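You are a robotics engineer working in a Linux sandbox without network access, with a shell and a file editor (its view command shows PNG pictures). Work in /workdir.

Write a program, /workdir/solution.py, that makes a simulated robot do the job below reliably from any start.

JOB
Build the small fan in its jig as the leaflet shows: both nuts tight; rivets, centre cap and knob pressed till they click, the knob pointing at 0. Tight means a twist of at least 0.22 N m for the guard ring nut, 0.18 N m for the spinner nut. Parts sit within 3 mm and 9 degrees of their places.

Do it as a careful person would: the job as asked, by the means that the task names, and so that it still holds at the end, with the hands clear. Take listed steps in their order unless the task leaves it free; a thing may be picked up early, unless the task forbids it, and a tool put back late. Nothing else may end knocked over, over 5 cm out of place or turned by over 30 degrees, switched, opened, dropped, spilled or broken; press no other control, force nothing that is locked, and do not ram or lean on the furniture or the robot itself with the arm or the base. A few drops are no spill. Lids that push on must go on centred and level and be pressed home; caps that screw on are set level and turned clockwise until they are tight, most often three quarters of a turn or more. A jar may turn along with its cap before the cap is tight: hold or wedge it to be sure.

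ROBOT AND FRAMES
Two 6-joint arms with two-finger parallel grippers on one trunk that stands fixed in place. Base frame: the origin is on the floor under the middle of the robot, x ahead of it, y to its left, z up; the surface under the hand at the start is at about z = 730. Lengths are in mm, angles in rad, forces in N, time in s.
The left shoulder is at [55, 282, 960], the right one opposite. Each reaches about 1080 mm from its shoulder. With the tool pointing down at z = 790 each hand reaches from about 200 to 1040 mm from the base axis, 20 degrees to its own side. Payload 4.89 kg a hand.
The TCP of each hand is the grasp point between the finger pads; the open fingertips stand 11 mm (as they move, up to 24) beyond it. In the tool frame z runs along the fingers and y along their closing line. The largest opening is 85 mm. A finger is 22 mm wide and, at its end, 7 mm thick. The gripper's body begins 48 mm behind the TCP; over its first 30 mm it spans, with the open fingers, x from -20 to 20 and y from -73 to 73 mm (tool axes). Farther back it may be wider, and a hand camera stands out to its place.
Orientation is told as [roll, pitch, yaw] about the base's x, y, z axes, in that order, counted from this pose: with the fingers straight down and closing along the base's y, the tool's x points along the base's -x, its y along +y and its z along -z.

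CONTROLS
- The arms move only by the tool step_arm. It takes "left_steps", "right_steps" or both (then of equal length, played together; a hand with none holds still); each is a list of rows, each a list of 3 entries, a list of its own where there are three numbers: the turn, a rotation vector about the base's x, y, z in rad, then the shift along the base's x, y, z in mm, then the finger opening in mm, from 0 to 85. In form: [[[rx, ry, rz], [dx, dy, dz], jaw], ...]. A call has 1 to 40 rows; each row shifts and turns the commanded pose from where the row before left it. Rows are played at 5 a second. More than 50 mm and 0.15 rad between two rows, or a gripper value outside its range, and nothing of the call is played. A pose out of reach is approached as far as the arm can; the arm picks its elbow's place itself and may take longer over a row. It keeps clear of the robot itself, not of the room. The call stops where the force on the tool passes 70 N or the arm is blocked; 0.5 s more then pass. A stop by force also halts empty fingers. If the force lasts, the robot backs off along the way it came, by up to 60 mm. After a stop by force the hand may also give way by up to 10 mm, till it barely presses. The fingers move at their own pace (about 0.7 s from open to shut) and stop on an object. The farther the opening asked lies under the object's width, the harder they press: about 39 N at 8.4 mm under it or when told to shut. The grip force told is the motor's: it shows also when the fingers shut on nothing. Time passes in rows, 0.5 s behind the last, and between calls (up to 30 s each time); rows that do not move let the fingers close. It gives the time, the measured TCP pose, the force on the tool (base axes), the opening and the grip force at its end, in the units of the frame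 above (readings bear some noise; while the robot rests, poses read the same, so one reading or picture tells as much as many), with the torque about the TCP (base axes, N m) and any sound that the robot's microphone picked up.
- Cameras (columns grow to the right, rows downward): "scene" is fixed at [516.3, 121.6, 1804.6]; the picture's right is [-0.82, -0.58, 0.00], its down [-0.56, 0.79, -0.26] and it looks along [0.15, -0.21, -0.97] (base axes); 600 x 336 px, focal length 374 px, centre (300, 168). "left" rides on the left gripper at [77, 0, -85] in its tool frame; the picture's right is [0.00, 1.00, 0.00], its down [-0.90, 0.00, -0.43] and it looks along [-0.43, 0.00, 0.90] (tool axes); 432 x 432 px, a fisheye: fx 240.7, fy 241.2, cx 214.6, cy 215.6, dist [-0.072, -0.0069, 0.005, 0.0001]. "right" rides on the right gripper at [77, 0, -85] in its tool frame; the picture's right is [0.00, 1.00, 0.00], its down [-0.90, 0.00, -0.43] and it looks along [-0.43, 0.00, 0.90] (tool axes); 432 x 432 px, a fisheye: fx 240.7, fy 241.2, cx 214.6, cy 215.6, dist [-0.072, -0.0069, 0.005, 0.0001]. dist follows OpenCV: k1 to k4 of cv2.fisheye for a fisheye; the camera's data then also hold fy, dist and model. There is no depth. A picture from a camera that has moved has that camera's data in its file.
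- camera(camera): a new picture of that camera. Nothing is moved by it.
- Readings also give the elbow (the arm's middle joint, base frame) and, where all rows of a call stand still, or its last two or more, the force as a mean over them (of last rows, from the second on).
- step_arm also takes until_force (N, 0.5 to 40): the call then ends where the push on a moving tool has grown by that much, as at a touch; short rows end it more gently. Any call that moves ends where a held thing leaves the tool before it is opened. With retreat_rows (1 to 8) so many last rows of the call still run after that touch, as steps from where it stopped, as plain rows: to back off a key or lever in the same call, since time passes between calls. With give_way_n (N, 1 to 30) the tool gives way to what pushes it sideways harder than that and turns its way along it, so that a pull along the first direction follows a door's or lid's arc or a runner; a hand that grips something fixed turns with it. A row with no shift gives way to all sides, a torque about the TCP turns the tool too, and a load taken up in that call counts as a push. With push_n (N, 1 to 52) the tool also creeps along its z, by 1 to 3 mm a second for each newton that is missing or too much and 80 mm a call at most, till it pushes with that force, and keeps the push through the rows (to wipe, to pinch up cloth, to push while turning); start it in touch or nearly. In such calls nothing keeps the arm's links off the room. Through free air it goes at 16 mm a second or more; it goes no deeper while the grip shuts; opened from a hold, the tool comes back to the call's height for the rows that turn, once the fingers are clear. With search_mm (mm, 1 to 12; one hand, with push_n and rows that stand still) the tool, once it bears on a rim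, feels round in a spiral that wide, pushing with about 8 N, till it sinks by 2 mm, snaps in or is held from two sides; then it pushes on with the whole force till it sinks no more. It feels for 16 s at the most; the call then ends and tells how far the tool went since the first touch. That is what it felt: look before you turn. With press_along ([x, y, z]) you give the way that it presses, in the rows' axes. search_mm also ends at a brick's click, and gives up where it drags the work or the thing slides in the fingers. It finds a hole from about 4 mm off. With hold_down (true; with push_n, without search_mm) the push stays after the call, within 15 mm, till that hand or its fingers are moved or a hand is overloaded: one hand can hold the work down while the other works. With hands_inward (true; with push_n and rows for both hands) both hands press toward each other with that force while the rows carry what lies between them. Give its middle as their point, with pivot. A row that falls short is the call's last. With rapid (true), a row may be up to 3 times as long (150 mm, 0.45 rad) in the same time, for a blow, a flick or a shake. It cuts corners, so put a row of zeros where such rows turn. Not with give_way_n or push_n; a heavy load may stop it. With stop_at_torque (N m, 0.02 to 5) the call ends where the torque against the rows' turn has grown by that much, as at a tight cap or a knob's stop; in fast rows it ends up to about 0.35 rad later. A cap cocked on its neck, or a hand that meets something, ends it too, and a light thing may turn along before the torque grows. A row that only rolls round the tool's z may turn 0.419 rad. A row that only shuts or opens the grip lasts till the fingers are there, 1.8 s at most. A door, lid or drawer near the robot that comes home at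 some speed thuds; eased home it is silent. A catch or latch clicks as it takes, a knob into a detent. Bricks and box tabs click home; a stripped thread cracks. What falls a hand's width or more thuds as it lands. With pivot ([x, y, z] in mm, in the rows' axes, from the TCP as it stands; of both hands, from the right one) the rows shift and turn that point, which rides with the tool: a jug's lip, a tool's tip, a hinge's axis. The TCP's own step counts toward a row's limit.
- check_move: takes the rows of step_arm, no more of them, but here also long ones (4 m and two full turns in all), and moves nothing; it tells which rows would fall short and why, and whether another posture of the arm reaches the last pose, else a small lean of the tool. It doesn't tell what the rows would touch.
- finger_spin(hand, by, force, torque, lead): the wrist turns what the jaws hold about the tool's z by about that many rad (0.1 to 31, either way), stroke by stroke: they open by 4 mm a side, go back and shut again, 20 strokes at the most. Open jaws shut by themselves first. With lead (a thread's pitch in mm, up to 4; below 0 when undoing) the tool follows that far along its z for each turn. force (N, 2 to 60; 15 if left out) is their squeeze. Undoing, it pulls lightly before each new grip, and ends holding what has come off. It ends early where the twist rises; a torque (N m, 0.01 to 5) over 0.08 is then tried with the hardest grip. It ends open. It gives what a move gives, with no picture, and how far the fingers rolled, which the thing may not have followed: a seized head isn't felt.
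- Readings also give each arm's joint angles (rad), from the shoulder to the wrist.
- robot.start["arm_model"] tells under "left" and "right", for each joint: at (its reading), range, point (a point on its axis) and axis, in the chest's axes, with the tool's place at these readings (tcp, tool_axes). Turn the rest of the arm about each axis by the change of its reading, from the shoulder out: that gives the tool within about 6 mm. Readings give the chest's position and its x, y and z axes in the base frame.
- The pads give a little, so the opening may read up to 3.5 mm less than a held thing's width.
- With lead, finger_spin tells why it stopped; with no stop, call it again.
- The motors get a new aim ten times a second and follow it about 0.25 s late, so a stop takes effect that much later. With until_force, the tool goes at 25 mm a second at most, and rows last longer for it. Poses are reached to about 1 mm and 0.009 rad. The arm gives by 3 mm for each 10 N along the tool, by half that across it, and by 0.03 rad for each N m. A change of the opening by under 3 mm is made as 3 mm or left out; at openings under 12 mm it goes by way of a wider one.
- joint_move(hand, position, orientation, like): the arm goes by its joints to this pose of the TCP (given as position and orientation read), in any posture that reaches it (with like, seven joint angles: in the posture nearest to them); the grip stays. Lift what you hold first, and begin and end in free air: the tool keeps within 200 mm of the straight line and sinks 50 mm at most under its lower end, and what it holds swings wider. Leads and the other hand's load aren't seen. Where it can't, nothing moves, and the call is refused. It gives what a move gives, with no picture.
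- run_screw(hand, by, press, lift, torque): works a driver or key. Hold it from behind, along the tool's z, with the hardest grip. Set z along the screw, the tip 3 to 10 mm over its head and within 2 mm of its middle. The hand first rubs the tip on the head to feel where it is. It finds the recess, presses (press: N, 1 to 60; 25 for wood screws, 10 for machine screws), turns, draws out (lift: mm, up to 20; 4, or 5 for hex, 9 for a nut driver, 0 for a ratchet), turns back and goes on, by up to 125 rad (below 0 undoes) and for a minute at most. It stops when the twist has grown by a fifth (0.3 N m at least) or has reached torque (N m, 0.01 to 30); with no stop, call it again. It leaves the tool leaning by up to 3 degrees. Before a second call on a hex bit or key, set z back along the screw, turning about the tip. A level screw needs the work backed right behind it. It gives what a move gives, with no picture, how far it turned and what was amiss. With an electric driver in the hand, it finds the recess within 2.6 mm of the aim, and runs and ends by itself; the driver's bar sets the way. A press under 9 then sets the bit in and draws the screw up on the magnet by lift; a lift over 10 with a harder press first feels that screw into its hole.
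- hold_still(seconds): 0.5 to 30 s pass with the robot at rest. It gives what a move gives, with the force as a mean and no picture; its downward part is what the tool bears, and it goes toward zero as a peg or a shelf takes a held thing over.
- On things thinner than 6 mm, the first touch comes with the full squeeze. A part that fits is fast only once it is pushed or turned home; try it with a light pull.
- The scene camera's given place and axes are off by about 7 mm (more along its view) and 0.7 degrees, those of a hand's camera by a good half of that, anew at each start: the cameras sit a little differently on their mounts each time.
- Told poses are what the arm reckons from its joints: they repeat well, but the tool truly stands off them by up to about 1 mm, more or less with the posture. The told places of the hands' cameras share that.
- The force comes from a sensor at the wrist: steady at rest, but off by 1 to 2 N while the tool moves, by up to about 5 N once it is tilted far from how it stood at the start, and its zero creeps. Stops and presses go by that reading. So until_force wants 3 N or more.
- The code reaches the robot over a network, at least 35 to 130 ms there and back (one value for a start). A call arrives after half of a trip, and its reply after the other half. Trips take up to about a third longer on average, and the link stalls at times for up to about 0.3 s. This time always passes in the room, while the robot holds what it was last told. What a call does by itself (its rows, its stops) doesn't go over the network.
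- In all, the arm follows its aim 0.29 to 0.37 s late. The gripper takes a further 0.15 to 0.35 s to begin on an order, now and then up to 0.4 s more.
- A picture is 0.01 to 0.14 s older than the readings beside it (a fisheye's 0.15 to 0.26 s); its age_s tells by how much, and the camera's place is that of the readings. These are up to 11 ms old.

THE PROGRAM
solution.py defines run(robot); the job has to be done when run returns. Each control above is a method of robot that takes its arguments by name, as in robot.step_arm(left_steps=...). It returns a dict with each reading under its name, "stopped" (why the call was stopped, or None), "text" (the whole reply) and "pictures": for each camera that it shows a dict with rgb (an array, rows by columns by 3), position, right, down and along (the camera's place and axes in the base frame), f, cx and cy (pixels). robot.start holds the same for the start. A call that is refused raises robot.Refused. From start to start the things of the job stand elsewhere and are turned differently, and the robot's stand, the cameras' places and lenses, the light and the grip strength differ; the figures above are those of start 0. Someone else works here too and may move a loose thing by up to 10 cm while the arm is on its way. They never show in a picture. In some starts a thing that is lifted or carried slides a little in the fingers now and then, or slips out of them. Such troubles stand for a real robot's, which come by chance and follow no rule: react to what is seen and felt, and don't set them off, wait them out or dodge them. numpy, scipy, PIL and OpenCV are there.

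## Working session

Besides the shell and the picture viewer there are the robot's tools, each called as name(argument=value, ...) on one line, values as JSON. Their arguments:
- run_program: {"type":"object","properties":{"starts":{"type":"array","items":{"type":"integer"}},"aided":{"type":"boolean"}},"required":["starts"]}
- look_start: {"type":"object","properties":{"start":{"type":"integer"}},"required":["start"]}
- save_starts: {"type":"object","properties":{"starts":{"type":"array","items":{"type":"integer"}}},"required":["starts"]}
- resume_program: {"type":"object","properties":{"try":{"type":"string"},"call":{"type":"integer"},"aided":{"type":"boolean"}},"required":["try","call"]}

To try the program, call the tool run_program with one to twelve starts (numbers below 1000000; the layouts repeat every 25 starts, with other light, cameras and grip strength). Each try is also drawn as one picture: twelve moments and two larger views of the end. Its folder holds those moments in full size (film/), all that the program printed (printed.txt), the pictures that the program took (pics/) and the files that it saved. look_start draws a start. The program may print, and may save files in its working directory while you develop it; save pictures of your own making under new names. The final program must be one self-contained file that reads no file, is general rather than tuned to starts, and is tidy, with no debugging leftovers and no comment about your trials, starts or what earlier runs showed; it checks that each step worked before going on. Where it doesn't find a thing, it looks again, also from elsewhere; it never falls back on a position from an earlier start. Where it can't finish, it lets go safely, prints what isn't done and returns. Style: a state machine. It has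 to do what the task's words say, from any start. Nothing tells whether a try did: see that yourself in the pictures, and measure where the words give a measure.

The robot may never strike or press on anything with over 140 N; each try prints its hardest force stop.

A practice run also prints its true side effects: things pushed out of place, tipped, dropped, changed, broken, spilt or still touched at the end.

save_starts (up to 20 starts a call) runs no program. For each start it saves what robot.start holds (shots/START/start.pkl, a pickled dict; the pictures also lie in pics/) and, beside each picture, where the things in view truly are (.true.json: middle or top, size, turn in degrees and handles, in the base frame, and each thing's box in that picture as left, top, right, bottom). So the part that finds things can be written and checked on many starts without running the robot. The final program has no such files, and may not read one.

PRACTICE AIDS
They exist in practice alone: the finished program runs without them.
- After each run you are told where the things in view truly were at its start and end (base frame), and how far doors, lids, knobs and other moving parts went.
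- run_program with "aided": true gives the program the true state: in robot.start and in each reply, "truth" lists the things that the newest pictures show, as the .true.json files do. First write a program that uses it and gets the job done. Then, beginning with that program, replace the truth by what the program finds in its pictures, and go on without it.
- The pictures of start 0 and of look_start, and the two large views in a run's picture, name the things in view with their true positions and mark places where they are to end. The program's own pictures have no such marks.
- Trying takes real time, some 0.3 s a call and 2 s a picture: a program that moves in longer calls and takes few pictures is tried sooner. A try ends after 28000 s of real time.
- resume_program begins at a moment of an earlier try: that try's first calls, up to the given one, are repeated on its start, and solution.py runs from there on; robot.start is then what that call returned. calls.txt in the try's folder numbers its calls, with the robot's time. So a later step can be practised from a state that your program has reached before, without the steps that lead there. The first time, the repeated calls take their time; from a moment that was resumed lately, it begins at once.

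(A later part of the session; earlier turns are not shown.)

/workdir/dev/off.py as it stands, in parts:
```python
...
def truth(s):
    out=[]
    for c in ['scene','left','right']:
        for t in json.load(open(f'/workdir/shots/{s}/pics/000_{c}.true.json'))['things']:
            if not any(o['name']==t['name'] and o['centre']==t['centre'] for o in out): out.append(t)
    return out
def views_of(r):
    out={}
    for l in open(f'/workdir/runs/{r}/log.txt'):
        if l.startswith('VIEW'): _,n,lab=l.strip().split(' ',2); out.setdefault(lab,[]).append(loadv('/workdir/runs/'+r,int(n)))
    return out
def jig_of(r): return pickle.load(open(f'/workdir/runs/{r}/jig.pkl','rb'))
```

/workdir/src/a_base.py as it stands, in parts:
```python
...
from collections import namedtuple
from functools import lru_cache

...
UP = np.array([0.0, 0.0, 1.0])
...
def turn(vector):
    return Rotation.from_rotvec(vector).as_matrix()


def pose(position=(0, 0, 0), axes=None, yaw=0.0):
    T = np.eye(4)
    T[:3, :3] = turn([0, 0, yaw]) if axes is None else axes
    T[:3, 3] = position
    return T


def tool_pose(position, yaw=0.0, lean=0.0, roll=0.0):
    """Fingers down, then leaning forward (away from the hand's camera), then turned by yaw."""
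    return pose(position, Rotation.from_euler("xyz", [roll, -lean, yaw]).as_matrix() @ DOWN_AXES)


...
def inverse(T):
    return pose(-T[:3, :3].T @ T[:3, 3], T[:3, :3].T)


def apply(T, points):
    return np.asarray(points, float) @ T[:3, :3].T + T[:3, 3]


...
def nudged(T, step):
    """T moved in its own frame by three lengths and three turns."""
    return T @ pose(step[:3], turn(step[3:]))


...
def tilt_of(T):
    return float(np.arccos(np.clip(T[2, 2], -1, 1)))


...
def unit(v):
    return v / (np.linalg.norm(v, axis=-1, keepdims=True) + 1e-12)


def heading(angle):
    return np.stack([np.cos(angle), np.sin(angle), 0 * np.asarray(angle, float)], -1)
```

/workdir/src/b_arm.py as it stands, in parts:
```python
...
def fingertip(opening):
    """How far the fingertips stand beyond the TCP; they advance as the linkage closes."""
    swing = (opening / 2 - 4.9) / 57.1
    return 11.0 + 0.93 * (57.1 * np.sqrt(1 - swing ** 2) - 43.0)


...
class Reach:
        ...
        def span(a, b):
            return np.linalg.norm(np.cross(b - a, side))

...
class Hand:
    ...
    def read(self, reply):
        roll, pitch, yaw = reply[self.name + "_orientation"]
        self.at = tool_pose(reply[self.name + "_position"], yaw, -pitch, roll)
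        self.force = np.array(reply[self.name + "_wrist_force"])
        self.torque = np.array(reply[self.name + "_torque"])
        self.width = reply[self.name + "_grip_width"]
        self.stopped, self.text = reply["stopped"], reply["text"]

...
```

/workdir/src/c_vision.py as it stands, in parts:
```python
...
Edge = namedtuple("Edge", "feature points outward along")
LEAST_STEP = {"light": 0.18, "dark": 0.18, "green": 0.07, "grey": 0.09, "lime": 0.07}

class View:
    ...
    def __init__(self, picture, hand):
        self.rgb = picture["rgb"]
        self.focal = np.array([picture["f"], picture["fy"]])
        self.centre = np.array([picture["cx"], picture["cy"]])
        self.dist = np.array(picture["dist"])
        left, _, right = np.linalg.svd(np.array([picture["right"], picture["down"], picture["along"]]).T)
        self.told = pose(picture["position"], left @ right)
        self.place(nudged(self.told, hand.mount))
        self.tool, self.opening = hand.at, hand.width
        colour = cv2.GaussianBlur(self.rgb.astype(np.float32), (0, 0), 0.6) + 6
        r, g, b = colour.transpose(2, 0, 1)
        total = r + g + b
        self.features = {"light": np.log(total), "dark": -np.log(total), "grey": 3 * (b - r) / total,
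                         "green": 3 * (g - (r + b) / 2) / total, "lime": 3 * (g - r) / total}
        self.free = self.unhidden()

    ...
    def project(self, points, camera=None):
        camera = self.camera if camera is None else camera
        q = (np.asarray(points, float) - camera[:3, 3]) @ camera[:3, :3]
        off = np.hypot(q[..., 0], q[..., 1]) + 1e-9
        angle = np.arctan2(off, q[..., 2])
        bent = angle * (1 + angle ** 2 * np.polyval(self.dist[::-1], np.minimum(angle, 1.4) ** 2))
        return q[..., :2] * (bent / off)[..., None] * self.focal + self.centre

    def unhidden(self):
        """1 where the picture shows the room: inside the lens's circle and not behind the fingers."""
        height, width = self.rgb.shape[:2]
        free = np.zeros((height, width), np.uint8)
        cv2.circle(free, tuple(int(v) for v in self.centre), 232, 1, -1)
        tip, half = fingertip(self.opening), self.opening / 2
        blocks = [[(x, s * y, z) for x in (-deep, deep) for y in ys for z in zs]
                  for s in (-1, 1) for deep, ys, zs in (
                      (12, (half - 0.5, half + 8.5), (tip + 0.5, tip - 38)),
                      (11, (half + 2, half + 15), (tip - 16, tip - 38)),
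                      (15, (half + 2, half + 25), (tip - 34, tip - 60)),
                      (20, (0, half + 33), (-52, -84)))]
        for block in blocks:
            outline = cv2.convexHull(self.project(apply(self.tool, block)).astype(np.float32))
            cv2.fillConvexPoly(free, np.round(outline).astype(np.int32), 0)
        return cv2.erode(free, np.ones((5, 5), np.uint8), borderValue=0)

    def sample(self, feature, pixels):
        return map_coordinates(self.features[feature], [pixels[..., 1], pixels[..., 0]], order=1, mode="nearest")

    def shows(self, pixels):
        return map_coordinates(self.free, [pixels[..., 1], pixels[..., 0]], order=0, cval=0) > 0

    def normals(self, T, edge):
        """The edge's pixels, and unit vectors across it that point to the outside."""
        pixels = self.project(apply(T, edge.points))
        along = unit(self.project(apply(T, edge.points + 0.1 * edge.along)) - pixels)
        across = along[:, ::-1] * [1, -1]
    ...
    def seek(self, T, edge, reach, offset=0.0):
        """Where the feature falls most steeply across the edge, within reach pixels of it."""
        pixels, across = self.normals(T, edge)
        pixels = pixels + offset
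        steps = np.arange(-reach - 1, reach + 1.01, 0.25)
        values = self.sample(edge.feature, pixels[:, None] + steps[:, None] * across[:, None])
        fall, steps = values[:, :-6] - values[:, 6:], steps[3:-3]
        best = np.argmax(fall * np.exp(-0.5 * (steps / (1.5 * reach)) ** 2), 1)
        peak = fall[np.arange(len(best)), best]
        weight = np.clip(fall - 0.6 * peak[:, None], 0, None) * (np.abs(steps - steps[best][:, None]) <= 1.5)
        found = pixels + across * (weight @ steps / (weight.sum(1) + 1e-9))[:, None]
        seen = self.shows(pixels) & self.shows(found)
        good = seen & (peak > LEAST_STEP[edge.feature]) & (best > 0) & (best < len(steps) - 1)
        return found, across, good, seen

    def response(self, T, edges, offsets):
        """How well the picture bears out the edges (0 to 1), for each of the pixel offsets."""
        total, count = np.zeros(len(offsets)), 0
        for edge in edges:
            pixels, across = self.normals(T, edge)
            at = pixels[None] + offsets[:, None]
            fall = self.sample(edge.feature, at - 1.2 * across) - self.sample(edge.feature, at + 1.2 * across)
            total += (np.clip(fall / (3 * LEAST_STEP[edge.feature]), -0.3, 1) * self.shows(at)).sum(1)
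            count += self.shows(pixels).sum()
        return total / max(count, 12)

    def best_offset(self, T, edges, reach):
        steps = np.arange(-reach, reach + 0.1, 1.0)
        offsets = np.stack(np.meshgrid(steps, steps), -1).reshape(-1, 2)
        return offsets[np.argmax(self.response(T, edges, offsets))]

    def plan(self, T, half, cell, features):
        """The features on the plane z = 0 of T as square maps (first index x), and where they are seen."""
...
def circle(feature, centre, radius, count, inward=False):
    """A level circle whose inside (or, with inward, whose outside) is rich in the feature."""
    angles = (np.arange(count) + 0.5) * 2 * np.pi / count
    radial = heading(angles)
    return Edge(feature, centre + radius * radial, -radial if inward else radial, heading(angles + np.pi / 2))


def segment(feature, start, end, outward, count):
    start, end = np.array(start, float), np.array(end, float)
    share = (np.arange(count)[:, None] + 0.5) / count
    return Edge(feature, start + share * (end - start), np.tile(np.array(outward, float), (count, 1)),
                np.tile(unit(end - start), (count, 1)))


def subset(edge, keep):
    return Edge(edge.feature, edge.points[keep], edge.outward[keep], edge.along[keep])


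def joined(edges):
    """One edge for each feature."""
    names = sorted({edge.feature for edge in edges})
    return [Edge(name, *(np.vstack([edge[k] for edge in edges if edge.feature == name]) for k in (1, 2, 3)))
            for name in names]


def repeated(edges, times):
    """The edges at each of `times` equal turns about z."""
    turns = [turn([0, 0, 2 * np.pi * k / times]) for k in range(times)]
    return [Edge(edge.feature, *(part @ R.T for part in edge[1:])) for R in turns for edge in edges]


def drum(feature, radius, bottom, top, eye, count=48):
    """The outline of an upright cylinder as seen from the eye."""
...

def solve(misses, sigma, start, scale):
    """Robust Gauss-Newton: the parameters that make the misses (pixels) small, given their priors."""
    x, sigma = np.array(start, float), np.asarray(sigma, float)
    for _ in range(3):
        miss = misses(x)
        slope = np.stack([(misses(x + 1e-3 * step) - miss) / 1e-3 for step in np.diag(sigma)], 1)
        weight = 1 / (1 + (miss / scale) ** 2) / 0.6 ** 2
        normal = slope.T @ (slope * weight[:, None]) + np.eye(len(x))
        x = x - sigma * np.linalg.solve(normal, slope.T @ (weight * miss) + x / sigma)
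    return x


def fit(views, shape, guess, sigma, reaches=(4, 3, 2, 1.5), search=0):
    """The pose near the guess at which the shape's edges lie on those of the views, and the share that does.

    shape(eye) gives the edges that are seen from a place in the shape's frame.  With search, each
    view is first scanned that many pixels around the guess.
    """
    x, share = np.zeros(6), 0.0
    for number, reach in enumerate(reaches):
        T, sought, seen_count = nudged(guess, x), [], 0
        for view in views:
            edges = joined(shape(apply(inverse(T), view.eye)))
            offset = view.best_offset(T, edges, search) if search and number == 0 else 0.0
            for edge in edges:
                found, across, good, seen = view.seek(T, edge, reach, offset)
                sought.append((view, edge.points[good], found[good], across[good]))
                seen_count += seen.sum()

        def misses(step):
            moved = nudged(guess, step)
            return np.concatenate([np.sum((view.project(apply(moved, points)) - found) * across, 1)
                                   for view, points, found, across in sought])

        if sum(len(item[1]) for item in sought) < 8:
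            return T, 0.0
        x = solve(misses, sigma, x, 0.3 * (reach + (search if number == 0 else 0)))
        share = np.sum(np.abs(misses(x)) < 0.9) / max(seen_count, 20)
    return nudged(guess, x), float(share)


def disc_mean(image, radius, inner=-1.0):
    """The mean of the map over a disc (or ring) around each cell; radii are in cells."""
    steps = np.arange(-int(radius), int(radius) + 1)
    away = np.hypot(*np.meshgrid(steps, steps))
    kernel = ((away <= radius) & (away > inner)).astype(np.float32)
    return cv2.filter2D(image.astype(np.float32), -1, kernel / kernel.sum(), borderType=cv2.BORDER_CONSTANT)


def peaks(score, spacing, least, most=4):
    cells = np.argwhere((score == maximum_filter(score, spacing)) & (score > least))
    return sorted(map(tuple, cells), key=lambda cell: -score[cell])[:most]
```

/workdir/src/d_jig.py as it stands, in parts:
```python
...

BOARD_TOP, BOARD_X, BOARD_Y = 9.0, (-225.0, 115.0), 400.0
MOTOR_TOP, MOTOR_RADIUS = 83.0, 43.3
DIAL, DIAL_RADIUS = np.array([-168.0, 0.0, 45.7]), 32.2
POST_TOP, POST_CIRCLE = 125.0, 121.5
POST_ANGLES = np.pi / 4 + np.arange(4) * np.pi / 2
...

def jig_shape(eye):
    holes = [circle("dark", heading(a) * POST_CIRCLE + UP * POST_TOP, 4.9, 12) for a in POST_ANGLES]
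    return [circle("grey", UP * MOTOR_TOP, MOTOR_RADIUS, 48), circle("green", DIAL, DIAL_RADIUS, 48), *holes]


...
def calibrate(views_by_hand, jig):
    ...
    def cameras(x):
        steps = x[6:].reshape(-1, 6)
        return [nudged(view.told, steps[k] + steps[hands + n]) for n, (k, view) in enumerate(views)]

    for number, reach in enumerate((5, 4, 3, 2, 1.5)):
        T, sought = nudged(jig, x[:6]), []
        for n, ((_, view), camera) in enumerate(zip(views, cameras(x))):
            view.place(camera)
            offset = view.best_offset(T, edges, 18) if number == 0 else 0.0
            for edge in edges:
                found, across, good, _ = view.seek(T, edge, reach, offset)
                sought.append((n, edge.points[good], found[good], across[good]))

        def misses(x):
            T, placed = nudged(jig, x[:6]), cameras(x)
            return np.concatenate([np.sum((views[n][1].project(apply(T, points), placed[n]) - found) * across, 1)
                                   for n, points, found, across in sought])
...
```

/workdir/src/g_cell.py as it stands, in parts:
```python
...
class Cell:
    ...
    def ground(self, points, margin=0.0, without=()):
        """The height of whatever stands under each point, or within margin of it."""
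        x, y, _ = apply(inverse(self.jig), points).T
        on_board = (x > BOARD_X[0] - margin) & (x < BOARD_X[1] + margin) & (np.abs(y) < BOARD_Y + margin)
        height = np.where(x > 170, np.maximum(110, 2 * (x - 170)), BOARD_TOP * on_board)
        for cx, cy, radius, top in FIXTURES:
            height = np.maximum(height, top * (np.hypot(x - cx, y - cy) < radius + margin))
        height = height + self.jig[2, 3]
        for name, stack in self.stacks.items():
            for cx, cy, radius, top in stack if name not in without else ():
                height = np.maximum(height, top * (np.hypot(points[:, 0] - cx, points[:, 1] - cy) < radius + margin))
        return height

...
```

```bash
cd /workdir && python3 - <<'E'
s=open('src/c_vision.py').read()
s=s.replace('''LEAST_STEP = {"light": 0.18, "dark": 0.18, "green": 0.07, "grey": 0.09, "lime": 0.07}''',
'''LEAST_STEP = {"light": 0.18, "dark": 0.18, "green": 0.07, "grey": 0.09, "lime": 0.07, "black": 0.2, "any": 0.1}''')
s=s.replace('''                         "green": 3 * (g - (r + b) / 2) / total, "lime": 3 * (g - r) / total}
''','''                         "green": 3 * (g - (r + b) / 2) / total, "lime": 3 * (g - r) / total,
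                         "black": -np.log(np.maximum(1.8 * r - b, 0.4 * r))}
''')
s=s.replace('''        for block in blocks:
            outline = cv2.convexHull(self.project(apply(self.tool, block)).astype(np.float32))
            cv2.fillConvexPoly(free, np.round(outline).astype(np.int32), 0)
        return cv2.erode(free, np.ones((5, 5), np.uint8), borderValue=0)
''','''        for block in blocks:
            self.blot(free, apply(self.tool, block))
        return cv2.erode(free, np.ones((5, 5), np.uint8), borderValue=0)

    def blot(self, free, points):
        outline = cv2.convexHull(self.project(points).astype(np.float32))
        cv2.fillConvexPoly(free, np.round(outline).astype(np.int32), 0)

    def past(self, points):
        """This view, without what is hidden behind the body that the points span."""
        view, free = copy(self), np.ones_like(self.free)
        self.blot(free, points)
        view.free = self.free & cv2.erode(free, np.ones((5, 5), np.uint8))
        return view
''')
s=s.replace('''    def shows(self, pixels):''','''    def fall(self, feature, inner, outer):
        """How much the feature falls from the inner pixels to the outer; "any" is any change of colour."""
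        if feature != "any":
            return self.sample(feature, inner) - self.sample(feature, outer)
        return np.sqrt(sum((weight * self.fall(name, inner, outer)) ** 2
                           for name, weight in (("light", 0.6), ("grey", 1.0), ("green", 1.0))))

    def shows(self, pixels):''')
s=s.replace('''        values = self.sample(edge.feature, pixels[:, None] + steps[:, None] * across[:, None])
        fall, steps = values[:, :-6] - values[:, 6:], steps[3:-3]
''','''        scan = pixels[:, None] + steps[:, None] * across[:, None]
        fall, steps = self.fall(edge.feature, scan[:, :-6], scan[:, 6:]), steps[3:-3]
''')
s=s.replace('''            fall = self.sample(edge.feature, at - 1.2 * across) - self.sample(edge.feature, at + 1.2 * across)
''','''            fall = self.fall(edge.feature, at - 1.2 * across, at + 1.2 * across)
''')
s=s.replace('''    def best_offset(self, T, edges, reach):
        steps = np.arange(-reach, reach + 0.1, 1.0)
        offsets = np.stack(np.meshgrid(steps, steps), -1).reshape(-1, 2)
        return offsets[np.argmax(self.response(T, edges, offsets))]
''','''    def best_offset(self, T, edges, reach, stride=1.0):
        """The shift in the picture that suits the edges best, and how well."""
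        steps = np.arange(-reach, reach + 0.1, stride)
        offsets = np.stack(np.meshgrid(steps, steps), -1).reshape(-1, 2)
        scores = self.response(T, edges, offsets)
        return offsets[np.argmax(scores)], scores.max()
''')
s=s.replace('''def subset(edge, keep):''','''def polygon(feature, corners, spacing, closed=True):
    """The sides of a nearly level polygon that is rich in the feature; corners run anticlockwise."""
    corners = np.array(corners, float)
    sides = list(zip(corners, np.roll(corners, -1, 0)))
    return [segment(feature, a, b, np.cross(unit(b - a), UP), max(1, round(np.linalg.norm(b - a) / spacing)))
            for a, b in (sides if closed else sides[:-1])]


def subset(edge, keep):''')
s=s.replace('''def solve(misses,''','''def beside(edges, eye, radius, bottom, top):
    """The parts of the edges that are seen neither before nor behind an upright cylinder."""
    kept = []
    for edge in edges:
        ray = edge.points - eye
        limits = np.sort((np.array([bottom, top]) - eye[2]) / (ray[:, 2:] + 1e-9), 1)
        nearest = np.clip(-(ray[:, :2] @ eye[:2]) / (np.sum(ray[:, :2] ** 2, 1) + 1e-9), *limits.T)
        kept.append(subset(edge, np.linalg.norm(eye[:2] + nearest[:, None] * ray[:, :2], axis=1) > radius))
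    return kept


def solve(misses,''')
i=s.index('def fit(views'); j=s.index('def disc_mean')
s=s[:i]+'''def fit(views, shape, guess, sigma, reaches=(4, 3, 2, 1.5), search=0, about=None):
    """The pose near the guess at which the shape's edges lie on those of the views, and the share that does.

    shape(eye) gives the edges that are seen from a place in the shape's frame.  sigma tells how far
    the pose may differ from the guess, along and about the axes of the pose `about` (else its own).
    With search, each view is first scanned that many pixels around the guess.
    """
    about = guess if about is None else about
    inner, x, share = inverse(about) @ guess, np.zeros(6), 0.0
    for number, reach in enumerate(reaches):
        T, sought, seen_count = nudged(about, x) @ inner, [], 0
        for view in views:
            edges = joined(shape(apply(inverse(T), view.eye)))
            offset = view.best_offset(T, edges, search)[0] if search and number == 0 else 0.0
            for edge in edges:
                found, across, good, seen = view.seek(T, edge, reach, offset)
                sought.append((view, edge.points[good], found[good], across[good]))
                seen_count += seen.sum()

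        def misses(step):
            moved = nudged(about, step) @ inner
            return np.concatenate([np.sum((view.project(apply(moved, points)) - found) * across, 1)
                                   for view, points, found, across in sought])

        if sum(len(item[1]) for item in sought) < 8:
            return T, 0.0
        x = solve(misses, sigma, x, 0.3 * (reach + (search if number == 0 else 0)))
        share = np.sum(np.abs(misses(x)) < 0.9) / max(seen_count, 20)
    return nudged(about, x) @ inner, float(share)


'''+s[j:]
s=s.replace('''    names = sorted({edge.feature for edge in edges})''','''    names = sorted({edge.feature for edge in edges if len(edge.points)})''')
open('src/c_vision.py','w').write(s)
s=open('src/d_jig.py').read()
s=s.replace("offset = view.best_offset(T, edges, 18) if","offset = view.best_offset(T, edges, 18)[0] if")
s=s.replace('''BOARD_TOP, BOARD_X, BOARD_Y = 9.0, (-225.0, 115.0), 400.0
''','''BOARD_TOP, BOARD_X, BOARD_Y = 9.0, (-225.0, 115.0), 400.0
TABLE_FRONT, WALL_Y = -262.0, -600.0
''')
i=s.index('FIXTURES'); j=s.index('def jig_shape')
s=s[:i]+'''RACK_TOP = 23.0
RACK_HOLES = [(x, y) for x in (-149.5, -194.5) for y in (-335.0, -378.0)]
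HOLDERS = [(-211.5, -105.5 - 78.0 * k, 17.5) for k in range(3)]
# What is fixed, as boxes (x from, x to, y from, y to, top) and as rings (x, y, inner, outer radius, top).
FIXED_BOXES = np.array([(*BOARD_X, -BOARD_Y, BOARD_Y, BOARD_TOP), (-208, -136, -393, -320, RACK_TOP),
                        *((x - 8, x + 15, y - 8, y + 8, 26) for x, y, _ in HOLDERS),
                        (-180, -156, -60, 60, 26), (-14, 14, -60, 60, 28), (170, 900, -900, 900, 110),
                        (230, 900, -900, 900, 300), (-900, 900, -900, WALL_Y, 2000)])
FIXED_RINGS = np.array([(0, 0, 0, 46, MOTOR_TOP + 1), (0, 0, 28, 33, 89), (0, 0, 0, 12, 99), (0, 0, 0, 8, 116),
                        (0, 0, 0, 3, 130), (-60, 0, 0, 22, 50), (-100, 0, 0, 36, 48), (-135, 0, 0, 42, 46),
                        (-168, 0, 0, 44, 46), (-168, 0, 0, 3, 58),
                        *((*(POST_CIRCLE * heading(a)[:2]), 0, 10, POST_TOP) for a in POST_ANGLES)])


'''+s[j:]
open('src/d_jig.py','w').write(s)
s=open('src/a_base.py').read()
s=s.replace("from functools import lru_cache","from copy import copy\nfrom functools import lru_cache")
open('src/a_base.py','w').write(s)
E
cat > src/e_parts.py <<'E'

# ---------------------------------------------------------------- the parts

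Grasp = namedtuple("Grasp", "cost tool width")


def pinch(point, yaw, lean, width, side=0.0):
    """The tool's pose with the point on the line of its fingertips, that far to the camera's side."""
    return tool_pose(point, yaw, lean) @ pose([-side, 0, -fingertip(width)])


class Part:
    """A round part that is held by its sides.  Its frame lies in the middle of its underside."""

    folds = 0            # it looks the same after each of so many turns; 0 for any turn
    middle = np.zeros(3)
    leans = (0.0, 0.1, -0.1, 0.2, -0.2, 0.3, -0.3)
    viewing = 150.0      # how far the camera keeps from it for a close look
    play = 0.06          # how far it may turn about the tool's axis as the fingers shut

    def __init__(self, name, colour, radius, height, width, lowest):
        self.name, self.colour, self.radius, self.height = name, colour, radius, height
        self.width, self.lowest = width, lowest

    def outline(self, eye):
        return drum(self.colour, self.radius, 0, self.height, eye)

    def marks(self, eye):
        """The edges that tell how it is turned."""
        return []

    def shape(self, eye):
        return self.outline(eye) + self.marks(eye)

    def pattern(self, mean):
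        """How much each spot of a plan view looks like it; mean(colour, outer, inner) is a ring's mean."""
        return mean(self.colour, 0.85 * self.radius) - mean(self.colour, self.radius + 9, self.radius + 4)

    def plane(self):
        """The height at which the pattern is looked for."""
        return self.height

    def body(self):
        """Points that span it."""
        rim = heading(np.arange(12) * np.pi / 6) * self.radius
        return np.vstack([rim, rim + UP * self.height])

    def stack(self, P):
        """The room that it takes, as upright rings."""
        centre = apply(P, UP * self.height / 2)
        radius = self.radius + self.height / 2 * np.sin(tilt_of(P))
        return [(*centre[:2], 0, radius, apply(P, self.body())[:, 2].max())]

    def turns(self, P):
        count = self.folds or 24
        return [P @ pose(yaw=2 * np.pi * k / count) for k in range(count)]

    def grasps(self, P):
        yaws = np.arange(0, 2 * np.pi / self.folds - 0.01, np.pi / 12) if self.folds else [0.0]
        return [Grasp(abs(lean), pinch(UP * (self.lowest + (11 - abs(20 * lean)) * np.sin(abs(lean))),
                                       yaw, lean, self.width, 20 * lean), self.width)
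                for lean in self.leans for yaw in yaws]

    def guesses(self, cell, spot):
        """How it may lie, seen at the spot: flat, or sloping from the board's edge down to the table."""
        x, y, _ = apply(inverse(cell.jig), spot)
        poses = [cell.in_jig([x, y, cell.level(x, y)])]
        for outward, beyond in ((np.pi, BOARD_X[0] - x), (0.0, x - BOARD_X[1]), (np.pi / 2, y - BOARD_Y),
                                (-np.pi / 2, -BOARD_Y - y)):
            if -4 < beyond < self.radius + 8:
                slope = min(0.5, 12 / self.radius - 0.15)
                top = pose([x, y, self.radius * np.sin(slope) + self.height * np.cos(slope)],
                           turn(heading(outward + np.pi / 2) * slope))
                poses.append(cell.jig @ top @ pose(-UP * self.height))
        return poses


class RingNut(Part):
    def outline(self, eye):
        return drum(self.colour, self.radius, 0, self.height, eye, 32) + [
            circle(self.colour, UP * self.height, 12.6, 32, inward=True)]

    def pattern(self, mean):
        return mean("grey", 19, 14) - np.maximum(mean("grey", 7), mean("grey", 31, 26))


class Hub(Part):
    folds = 3

    def marks(self, eye):
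        z = self.height
        slot = polygon("dark", [(19, 5.25, z), (10.3, 5.25, z), (10.3, -5.25, z), (19, -5.25, z)], 2.5, False)
        bore = segment("dark", (4.4, -6, z), (4.4, 6, z), (1, 0, 0), 6)
        return repeated([*slot, bore], 3)

    def pattern(self, mean):
        return super().pattern(mean) * np.clip((mean("light", 23, 19) - mean("light", 18)) / 0.12, 0, 1)


class Cap(Part):
    def pattern(self, mean):
        return super().pattern(mean) * np.clip(2 - (mean("light", 22, 19) - mean("light", 18)) / 0.08, 0, 1)


class Spinner(Part):
    def outline(self, eye):
        return (beside(drum("grey", self.radius, 0, 2.5, eye), eye, 16.0, 2.5, self.height)
                + beside(drum("grey", 15.7, 2.5, self.height, eye, 36), eye, self.radius + 0.5, 0, 2.5))

    def pattern(self, mean):
        return np.minimum(mean("grey", 8), mean("grey", 19, 15)) - mean("grey", 31, 26)

    def plane(self):
        return 8.0


class Knob(Part):
    folds = 1

    def outline(self, eye):
        return drum("grey", 15.2, 0, self.height, eye, 40)

    def marks(self, eye):
        return polygon("light", [(-1.3, -4.3, self.height), (13, 0, self.height), (-1.3, 4.3, self.height)], 1.5)

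    def pattern(self, mean):
        return mean("grey", 12) - mean("grey", 23, 18)


class Guard(Part):
    """The basket and the grille: each has a rim with four tabs."""

    folds = 4
    viewing = 240.0
    tab_reach, hole_circle = 132.0, 120.6

    def tabs(self):
        return heading(POST_ANGLES) * self.hole_circle

    def body(self):
        rings = [heading(np.arange(24) * np.pi / 12) * radius + UP * z for radius, z in self.underside]
        return np.vstack([*rings, heading(POST_ANGLES) * self.tab_reach + UP * self.tab_floor])

    def stack(self, P):
        base = P[2, 3] + self.radius * np.sin(tilt_of(P))
        return ([(*P[:2, 3], inner, outer, base + top) for inner, outer, top in self.profile]
                + [(*tab[:2], 0, 14, base + self.tab_top) for tab in apply(P, self.tabs())])

    def tab_edges(self, colour, half, z):
        corners = [(self.radius + 3, -half, z), (self.tab_reach, -half, z), (self.tab_reach, half, z),
                   (self.radius + 3, half, z)]
        edges = [*polygon(colour, corners, 5, False),
                 circle("any", np.array([self.hole_circle, 0, self.tab_floor]), 3.3, 8, inward=True)]
        R = turn(UP * np.pi / 4)
        return repeated([Edge(edge.feature, *(part @ R.T for part in edge[1:])) for edge in edges], 4)

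    def guesses(self, cell, spot):
        return [pose([*spot[:2], cell.jig[2, 3] + BOARD_TOP])]


class Basket(Guard):
    play = 0.01
    tab_floor, tab_top = 44.0, 50.0
    underside = ((43, 0), (80, 10), (110, 33))
    profile = ((0, 46, 3), (46, 75, 12), (75, 95, 26), (95, 110, 45))

    def outline(self, eye):
        rim = circle("grey", UP * 45, self.radius, 60)
        return [subset(rim, np.sum(rim.outward * (eye - rim.points), 1) < 0),
                circle("any", UP * 3, 13.0, 20, inward=True), circle("grey", UP * 3, 43.0, 24)]

    def marks(self, eye):
        pins = repeated([circle("any", np.array([30.5, 0, 3]), 3.0, 6, inward=True)], 4)
        return pins + self.tab_edges("grey", 13.0, 47.0)

    def pattern(self, mean):
        return mean("grey", 40, 17) - np.maximum(mean("grey", 8), mean("grey", 100, 70))

    def plane(self):
        return 3.0

    def grasps(self, P):
        return [Grasp(abs(lean) + abs(angle), pinch(heading(angle) * 108 + UP * 35, angle + flip, lean, 3.0), 3.0)
                for lean in (0.0, 0.15, -0.15) for angle in (0.0, np.pi / 12, -np.pi / 12)
                for flip in (np.pi / 2, -np.pi / 2)]


class Grille(Guard):
    tab_floor, tab_top = 3.0, 3.0
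    underside = ((110, 0),)
    profile = ((0, 21, 43), (21, 80, 26), (80, 97, 21), (97, 104, 15), (104, 110, 9))

    def outline(self, eye):
        return drum("green", self.radius, 0, 8.5, eye, 72) + [circle("any", UP * self.height, 20.0, 24)]

    def marks(self, eye):
        return self.tab_edges("green", 8.8, 2.0)

    def pattern(self, mean):
        return np.minimum(mean("grey", 16), 2.5 * mean("grey", 70, 45)) - 0.7 * mean("grey", 70, 45)


class Blade(Part):
    """Its frame lies under the middle of its foot, with x along the rib."""

    folds = 1
    middle = np.array([53.0, 0.0, 0.0])
    viewing = 140.0
    play = 0.01

    def plate(self):
        half = np.array([28.0, 28.4, 31.3, 31.9, 29.5, 27.4, 26.8, 27.9])
        points = self.middle + heading(np.radians(np.arange(-140, 141, 20))) * np.r_[half[:0:-1], half][:, None]
        return points + UP * (4.5 + 0.29 * points[:, 1:2])

    def foot(self, eye):
        """The foot's top with the root of the rib, and those upright edges that stand against the background."""
        z = self.height
        corners = [(4, 1.4, z), (4, 5, z), (-4, 5, z), (-4, -5, z), (4, -5, z), (4, -1.4, z)]
        edges = polygon("any", corners, 1.2, False)
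        edges += [segment("any", (5, s * 1.4, z), (14, s * 1.4, z), (0, s, 0), 5) for s in (-1, 1)]
        if eye[0] < -20 and abs(eye[1]) < 15:
            edges += [segment("lime", (-4, s * 5, 3), (-4, s * 5, z), (0, s, 0), 4) for s in (-1, 1)]
        return edges

    def outline(self, eye):
        return self.foot(eye) + polygon("green", self.plate(), 4, False)

    def pattern(self, mean):
        return mean("green", 24) - mean("green", 40, 35)

    def plane(self):
        return 13.0

    def body(self):
        return np.vstack([self.plate(), [(-4, y, z) for y in (-5, 5) for z in (0, self.height)]])

    def stack(self, P):
        top = apply(P, self.body())[:, 2].max()
        return [(*apply(P, [x, 0, 8])[:2], 0, radius, top) for x, radius in ((0, 7), (14, 8), (32, 19), (53, 30))]

    def grasps(self, P):
        return [Grasp(abs(lean), pinch([22, 0, self.lowest + 7 * np.sin(abs(lean))], 0, lean, self.width), self.width)
                for lean in (0.0, 0.08, 0.16, 0.24)]

    def guesses(self, cell, spot):
        held = [cell.in_jig(place) for place in HOLDERS]
        near = [P for P in held if np.linalg.norm((apply(P, self.middle) - spot)[:2]) < 14]
        loose = pose([*spot[:2], cell.jig[2, 3] + BOARD_TOP + 2])
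        return near or [loose @ pose(yaw=yaw) @ pose(-self.middle) for yaw in np.arange(0, 2 * np.pi, 0.12)]


class Rivet(Part):
    """Its frame lies at the tip of its shank, with z toward the head."""

    middle = np.array([0.0, 0.0, 17.0])
    viewing = 135.0
    play = 0.02

    def outline(self, eye):
        shank = [edge for edge in drum("black", 2.9, 3.5, 12, eye, 16) if np.ptp(np.r_[edge.points[:, 2], 3.5]) < 8.4]
        tip = drum("black", 1.6, 0, 0.5, eye, 8)[1:2]
        return (beside(drum("black", 7.0, 12, 24, eye, 28), eye, 3.2, 0, 12)
                + beside(shank[2:] + tip, eye, 7.6, 11.5, 24.5))

    def pattern(self, mean):
        return np.clip((mean("black", 6) - mean("black", 18, 13)) / 0.9, 0, 1) * np.clip(2 * mean("grey", 6), 0, 1)

    def plane(self):
        return 9.0

    def body(self):
        rim = heading(np.arange(8) * np.pi / 4)
        return np.vstack([rim * radius + UP * z for radius, z in ((2, 0), (7, 12), (7, 24))])

    def stack(self, P):
        head, shank = apply(P, [UP * 18, UP * 5])
        lying = np.sin(tilt_of(P))
        return [(*head[:2], 0, 7 + 2 * lying, head[2] + 7), (*shank[:2], 0, 3 + 2 * lying, shank[2] + 5)]

    def guesses(self, cell, spot):
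        x, y, _ = apply(inverse(cell.jig), spot)
        poses = [cell.in_jig([*hole, RACK_TOP - 12]) for hole in RACK_HOLES if np.hypot(x - hole[0], y - hole[1]) < 14]
        for level in {cell.level(x + dx, y + dy) for dx in (-6, 6) for dy in (-6, 6)}:
            for yaw, tilt in [(0.0, np.pi), *((yaw, np.pi / 2) for yaw in np.arange(24) * np.pi / 12)]:
                poses.append(cell.in_jig([x, y, level + 7], yaw) @ pose(axes=turn([0, tilt, 0])) @ pose(-self.middle))
        return poses


BASKET = Basket("basket", "grey", 109.3, 50.0, 3.0, 35.0)
RING_NUT = RingNut("guard ring nut", "grey", 21.2, 14.0, 42.5, 5.0)
HUB = Hub("hub", "green", 24.5, 18.0, 49.0, 6.0)
BLADE = Blade("blade", "green", 30.0, 14.5, 2.8, 9.6)
SPINNER = Spinner("spinner nut", "grey", 21.0, 21.0, 31.0, 7.0)
GRILLE = Grille("grille", "green", 109.3, 43.0, 40.0, 31.0)
RIVET = Rivet("rivet", "black", 7.0, 24.0, 14.0, 16.0)
CAP = Cap("centre cap", "green", 24.5, 16.0, 49.0, 4.0)
KNOB = Knob("knob", "grey", 16.0, 16.0, 32.0, 4.0)
E
cat > src/f_find.py <<'E'

# ---------------------------------------------------------------- finding the parts

def spots(cell, view, part, least=0.3):
    """The places in the view that look like the part, best first."""
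    size, names = (1.5 if part is RIVET else 2.0 if part.radius < 50 else 3.0), ("grey", "green", "light", "black")
    centre = [*(view.eye + view.camera[:3, 2] * 120)[:2], cell.jig[2, 3] + BOARD_TOP + part.plane()]
    maps, seen, points = view.plan(pose(centre), min(330.0, 1.15 * (view.eye[2] - centre[2])), size, names)
    x, y, _ = np.moveaxis(apply(inverse(cell.jig), points), -1, 0)
    on_table = (x > TABLE_FRONT) & (x < 260) & (np.abs(y) < -WALL_Y - 10)
    maps = dict(zip(names, maps))
    if np.sum(seen & on_table) < 100:
        return []
    for name, low, high in (("grey", 0.12, 0.36), ("green", 0.1, 0.3)):
        wood = np.percentile(maps[name][seen & on_table & (maps["green"] < 0.25)], 30)
        maps[name] = np.clip((maps[name] - wood - low) / (high - low), 0, 1)

    def mean(name, outer, inner=-size):
        known = seen & (on_table | (inner < 0))
        cover = disc_mean(known, outer / size, inner / size)
        return disc_mean(maps[name] * known, outer / size, inner / size) / np.maximum(cover, 1e-3)

    score = part.pattern(mean) * (disc_mean(seen, min(part.radius, 40) / size) > 0.85) * (x > TABLE_FRONT - 12)
    return [points[k] for k in peaks(score, int(1.5 * min(part.radius, 40) / size), least, 10)]


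def locate(views, part, guesses, search):
    """The part's pose that the views bear out best, starting from the guesses, and how well they do."""
    def promise(P):
        return sum(view.best_offset(P, joined(part.outline(apply(inverse(P), view.eye))), search, 2.0)[1]
                   for view in views)

    loose = [8, 8, 8, 0.2, 0.2, 0.3] if len(views) > 1 else [8, 8, 1.5, 0.04, 0.04, 0.1]
    if isinstance(part, Guard):
        loose = np.multiply(loose, [2, 2, 1, 0.2, 0.2, 1])
    best = (None, 0.0)
    for guess in sorted(guesses, key=promise, reverse=True)[:3]:
        about = pose(apply(guess, part.middle))
        P, share = fit(views, part.outline, guess, loose, (5, 4, 3, 2, 1.5), search, about)
        if part.marks(views[0].eye):
            P = max((P @ pose(yaw=yaw) for yaw in np.arange(0, 2 * np.pi / part.folds, min(0.07, 2.5 / part.radius))),
                    key=lambda T: sum(view.best_offset(T, joined(part.marks(view.eye)), 0)[1] for view in views))
            P, share = fit(views, part.shape, P, loose, (3, 2, 1.5))
        best = max(best, (P, share), key=lambda item: item[1])
    return best
E
cat > tmp/tf.py <<'E'
exec(open('/workdir/dev/off.py').read())
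import time
NAMES={'white guard basket':BASKET,'guard ring nut':RING_NUT,'rotor hub':HUB,'rotor blade':BLADE,'spinner nut':SPINNER,'green-rimmed grille':GRILLE,'push rivet':RIVET,'centre cap':CAP,'dial knob':KNOB}
class C:
    def __init__(s,J): s.jig=J
    def in_jig(s,p,yaw=0.): return s.jig@pose(p,yaw=yaw)
    def level(s,x,y): return BOARD_TOP*(BOARD_X[0]<x<BOARD_X[1] and abs(y)<BOARD_Y)
def ctr(part,P): return apply(P,[38,0,4] if part is BLADE else UP*part.height/2)
if __name__=='__main__':
  for s in map(int,sys.argv[1:]):
    r='018_start%d'%s; V=views_of(r); c=C(jig_of(r)); TR=truth(s%25); t0=time.time()
    for v in V['over']+V.get('rack',[]):
        out=[]
        for nm,part in NAMES.items():
            tr=[t for t in TR if t['name']==nm]; hit=set()
            for sp in spots(c,v,part):
                P,sh=locate([v],part,part.guesses(c,sp),6)
                d=[np.linalg.norm(ctr(part,P)[:2]-t['centre'][:2]) for t in tr] if P is not None else [99]
                if min(d)<8: hit.add(int(np.argmin(d))); out.append('%s %.2f/%.0f'%(nm.split()[-1][:4]+nm[0],sh,min(d)))
                elif sh>0.5: out.append('FALSE-%s %.2f@%s'%(nm.split()[-1][:4]+nm[0],sh,apply(inverse(c.jig),sp)[:2].round().astype(int).tolist()))
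            for k,t in enumerate(tr):
                px=v.project(np.array(t['centre'],float))
                if k not in hit and np.hypot(*(px-215))<150 and v.shows(px[None]+np.array([[0,0],[14,14],[-14,14]])).all(): out.append('MISS-'+nm)
        print(s,v.n,' '.join(out))
    print('time',round(time.time()-t0))
E
cp src/g_cell.py tmp/g_cell_old.py; python3 tmp/tf.py 34 36 & python3 tmp/tf.py 28 48; wait
```

```text
34 26 nutg 0.75/1 hubr 0.93/1 FALSE-bladr 0.55@[-214, 391] bladr 0.86/2 FALSE-bladr 0.55@[-168, -17] nuts 1.00/0 FALSE-rivep 0.60@[-268, 483] FALSE-rivep 0.57@[-92, 117] FALSE-rivep 0.53@[-215, 162] capc 0.81/1 FALSE-capc 0.52@[-156, -99] knobd 0.74/1
34 28 baskw 0.88/1 nutg 0.59/1 hubr 0.90/1 nuts 0.76/1 FALSE-nuts 0.72@[-78, 111] FALSE-rivep 0.52@[-60, 587] FALSE-rivep 0.55@[-60, 589] FALSE-rivep 0.55@[-60, 590] FALSE-rivep 0.55@[-60, 592] FALSE-rivep 0.55@[-60, 593] FALSE-rivep 0.52@[-59, 586] FALSE-rivep 0.55@[-59, 589] FALSE-rivep 0.55@[-59, 590] capc 1.00/1 capc 0.98/1 capc 0.96/1 FALSE-capc 0.94@[-217, 180] MISS-dial knob
34 55 nutg 0.29/4 bladr 0.96/2 bladr 0.93/1 bladr 0.92/2 nuts 0.70/1 MISS-green-rimmed grille rivep 0.95/5 rivep 0.95/5 rivep 0.95/5 rivep 0.95/5 rivep 0.93/1 rivep 0.88/1 rivep 0.88/1 rivep 0.90/1 rivep 0.90/1 rivep 0.90/1 MISS-push rivet MISS-push rivet FALSE-capc 0.60@[-156, -261]
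34 57 bladr 0.86/1 bladr 0.87/1 bladr 0.82/1 MISS-green-rimmed grille rivep 0.91/1 rivep 0.91/1 rivep 0.94/4 rivep 0.91/1 rivep 0.94/4 rivep 0.94/4 rivep 0.94/4 rivep 0.94/4 rivep 0.94/4 rivep 0.94/4 MISS-push rivet MISS-push rivet MISS-push rivet
34 67 bladr 0.88/1 bladr 0.86/1 rivep 0.81/1 rivep 0.81/1 rivep 0.81/1 rivep 0.83/1 rivep 0.81/1 rivep 0.81/1 rivep 0.81/1 rivep 0.81/1 rivep 0.81/1 rivep 0.81/1 MISS-push rivet MISS-push rivet MISS-push rivet
time 13
36 26 nutg 0.26/2 hubr 0.87/0 FALSE-hubr 0.52@[-197, 356] FALSE-bladr 0.53@[-197, 376] bladr 0.93/1 FALSE-nuts 0.55@[-77, 460] nuts 0.83/2 FALSE-rivep 0.84@[-51, -129] FALSE-rivep 0.84@[-51, -128] FALSE-rivep 0.82@[-50, -129] FALSE-rivep 0.82@[-50, -128] FALSE-rivep 0.82@[-50, -126] FALSE-rivep 0.59@[-268, 493] FALSE-rivep 0.65@[-63, -98] FALSE-rivep 0.55@[-170, 292] capc 1.00/1 FALSE-capc 0.54@[-156, -100] knobd 0.67/3
36 28 baskw 0.82/1 hubr 0.90/2 nuts 0.90/2 FALSE-rivep 0.51@[-62, 589] FALSE-rivep 0.51@[-60, 589] FALSE-rivep 0.51@[-60, 591] FALSE-rivep 0.51@[-60, 594] FALSE-rivep 0.51@[-59, 588] FALSE-rivep 0.54@[-59, 589] capc 1.00/1 capc 1.00/1 capc 1.00/1 FALSE-capc 0.90@[-224, 166] FALSE-capc 0.61@[-168, 12] MISS-dial knob
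36 55 nutg 0.85/0 bladr 1.00/1 bladr 0.96/1 bladr 0.95/1 FALSE-bladr 0.58@[-221, 128] FALSE-bladr 0.63@[71, -189] FALSE-nuts 0.78@[-50, -119] grilg 0.76/1 rivep 0.91/2 rivep 0.91/2 rivep 0.91/2 rivep 0.91/2 rivep 0.91/2 rivep 0.91/3 rivep 0.91/2 rivep 0.91/2 rivep 0.91/2 rivep 0.91/2 MISS-push rivet MISS-push rivet FALSE-capc 0.60@[-157, -260]
36 57 nutg 0.73/1 bladr 0.84/1 bladr 0.92/1 bladr 0.82/1 FALSE-nuts 0.64@[-59, -121] MISS-green-rimmed grille rivep 0.81/1 rivep 0.81/1 rivep 0.79/1 rivep 0.81/1 rivep 0.81/1 rivep 0.81/1 rivep 0.81/1 rivep 0.79/1 rivep 0.81/1 rivep 0.81/1 MISS-push rivet MISS-push rivet MISS-push rivet
36 67 bladr 0.97/1 bladr 0.80/1 rivep 0.68/0 rivep 0.68/0 rivep 0.68/0 rivep 0.68/0 rivep 0.68/0 rivep 0.68/0 rivep 0.68/0 rivep 0.68/0 rivep 0.68/0 rivep 0.68/0 MISS-push rivet MISS-push rivet MISS-push rivet
time 13
28 26 nutg 0.93/0 hubr 0.93/0 FALSE-bladr 0.51@[-205, 347] FALSE-bladr 0.51@[-205, 349] FALSE-bladr 0.51@[-205, 351] FALSE-bladr 0.51@[-205, 353] bladr 0.89/2 nuts 1.00/0 FALSE-nuts 0.60@[-33, 421] FALSE-rivep 0.67@[-272, 495] FALSE-rivep 0.67@[-271, 495] FALSE-rivep 0.67@[-269, 495] FALSE-rivep 0.67@[-268, 495] FALSE-rivep 0.57@[-215, 262] FALSE-capc 0.90@[-235, 131] capc 0.96/1 knobd 0.74/2
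28 28 baskw 0.87/1 nutg 0.59/0 hubr 0.91/1 nuts 1.00/1 FALSE-rivep 0.67@[-172, 101] FALSE-rivep 0.64@[-172, 103] FALSE-rivep 0.67@[-171, 101] FALSE-rivep 0.62@[-171, 103] FALSE-rivep 0.68@[-169, 101] FALSE-rivep 0.68@[-169, 103] FALSE-rivep 0.62@[-168, 101] FALSE-rivep 0.62@[-168, 103] FALSE-rivep 0.64@[-166, 101] FALSE-rivep 0.68@[-166, 103] capc 1.00/0 capc 1.00/0 FALSE-capc 0.87@[-234, 135] FALSE-capc 0.59@[-168, 13] MISS-dial knob
28 55 nutg 0.47/2 hubr 0.84/1 FALSE-bladr 0.59@[-237, 125] bladr 0.92/2 bladr 0.86/3 bladr 0.87/2 FALSE-bladr 0.61@[-37, -413] FALSE-nuts 0.69@[-167, 113] rivep 0.63/3 rivep 0.63/3 rivep 0.66/3 rivep 0.66/3 rivep 0.66/3 rivep 0.66/3 rivep 0.66/3 rivep 0.66/3 rivep 0.66/3 rivep 0.66/3 MISS-push rivet MISS-push rivet FALSE-capc 0.60@[-157, -260] FALSE-capc 0.81@[-233, 124]
28 57 bladr 0.88/2 bladr 0.89/2 bladr 0.80/1 MISS-green-rimmed grille rivep 0.88/5 rivep 0.88/5 rivep 0.84/5 rivep 0.88/5 rivep 0.88/5 rivep 0.81/1 rivep 0.84/5 rivep 0.84/5 rivep 0.84/5 rivep 0.88/5 MISS-push rivet MISS-push rivet MISS-push rivet
28 67 bladr 0.76/2 bladr 0.82/1 rivep 0.85/3 rivep 0.85/3 rivep 0.85/3 rivep 0.85/3 rivep 0.85/3 rivep 0.85/3 rivep 0.85/3 rivep 0.79/2 rivep 0.79/2 rivep 0.79/2 MISS-push rivet MISS-push rivet MISS-push rivet
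time 14
48 26 baskw 0.72/2 nutg 0.69/2 hubr 0.88/1 FALSE-hubr 0.51@[-199, 371] bladr 0.89/5 nuts 1.00/1 FALSE-nuts 0.77@[-227, 89] FALSE-rivep 0.57@[-271, 487] FALSE-rivep 0.56@[-179, 162] FALSE-rivep 0.51@[-213, 15] capc 0.96/1 knobd 0.70/1
48 28 baskw 0.83/2 nutg 0.54/3 hubr 0.92/3 nuts 1.00/1 FALSE-nuts 0.53@[-71, 164] FALSE-nuts 0.58@[-218, 77] FALSE-rivep 0.60@[-108, 602] FALSE-rivep 0.63@[-107, 602] FALSE-rivep 0.60@[-105, 602] FALSE-rivep 0.63@[-104, 602] FALSE-rivep 0.63@[-102, 602] FALSE-rivep 0.63@[-101, 602] FALSE-rivep 0.63@[-99, 602] FALSE-rivep 0.58@[-98, 602] FALSE-rivep 0.60@[-96, 602] FALSE-rivep 0.58@[-95, 602] capc 1.00/0 capc 1.00/0 FALSE-capc 1.00@[-172, 178] MISS-dial knob
48 55 nutg 0.44/1 bladr 0.92/1 bladr 0.84/1 bladr 0.87/1 FALSE-nuts 0.58@[-219, 82] FALSE-nuts 0.58@[-219, 100] FALSE-rivep 0.57@[-223, 96] FALSE-rivep 0.65@[-222, 96] FALSE-rivep 0.57@[-222, 97] FALSE-rivep 0.57@[-220, 96] FALSE-rivep 0.65@[-220, 97] FALSE-rivep 0.65@[-219, 96] FALSE-rivep 0.53@[-219, 97] FALSE-rivep 0.53@[-219, 99] FALSE-rivep 0.53@[-217, 96] MISS-push rivet MISS-push rivet FALSE-capc 0.58@[-156, -260]
48 57 bladr 0.76/1 bladr 0.88/0 bladr 0.84/1 MISS-green-rimmed grille rivep 1.00/1 rivep 1.00/1 rivep 1.00/1 rivep 1.00/1 rivep 1.00/1 rivep 1.00/1 rivep 1.00/1 rivep 1.00/1 rivep 0.84/6 rivep 0.84/6 MISS-push rivet MISS-push rivet
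48 67 bladr 0.79/0 bladr 0.87/1 rivep 0.97/1 rivep 0.97/1 rivep 0.97/1 rivep 0.97/1 rivep 0.97/1 rivep 0.97/1 rivep 0.97/1 rivep 0.97/1 rivep 0.97/1 rivep 0.97/1 MISS-push rivet MISS-push rivet
time 13
```

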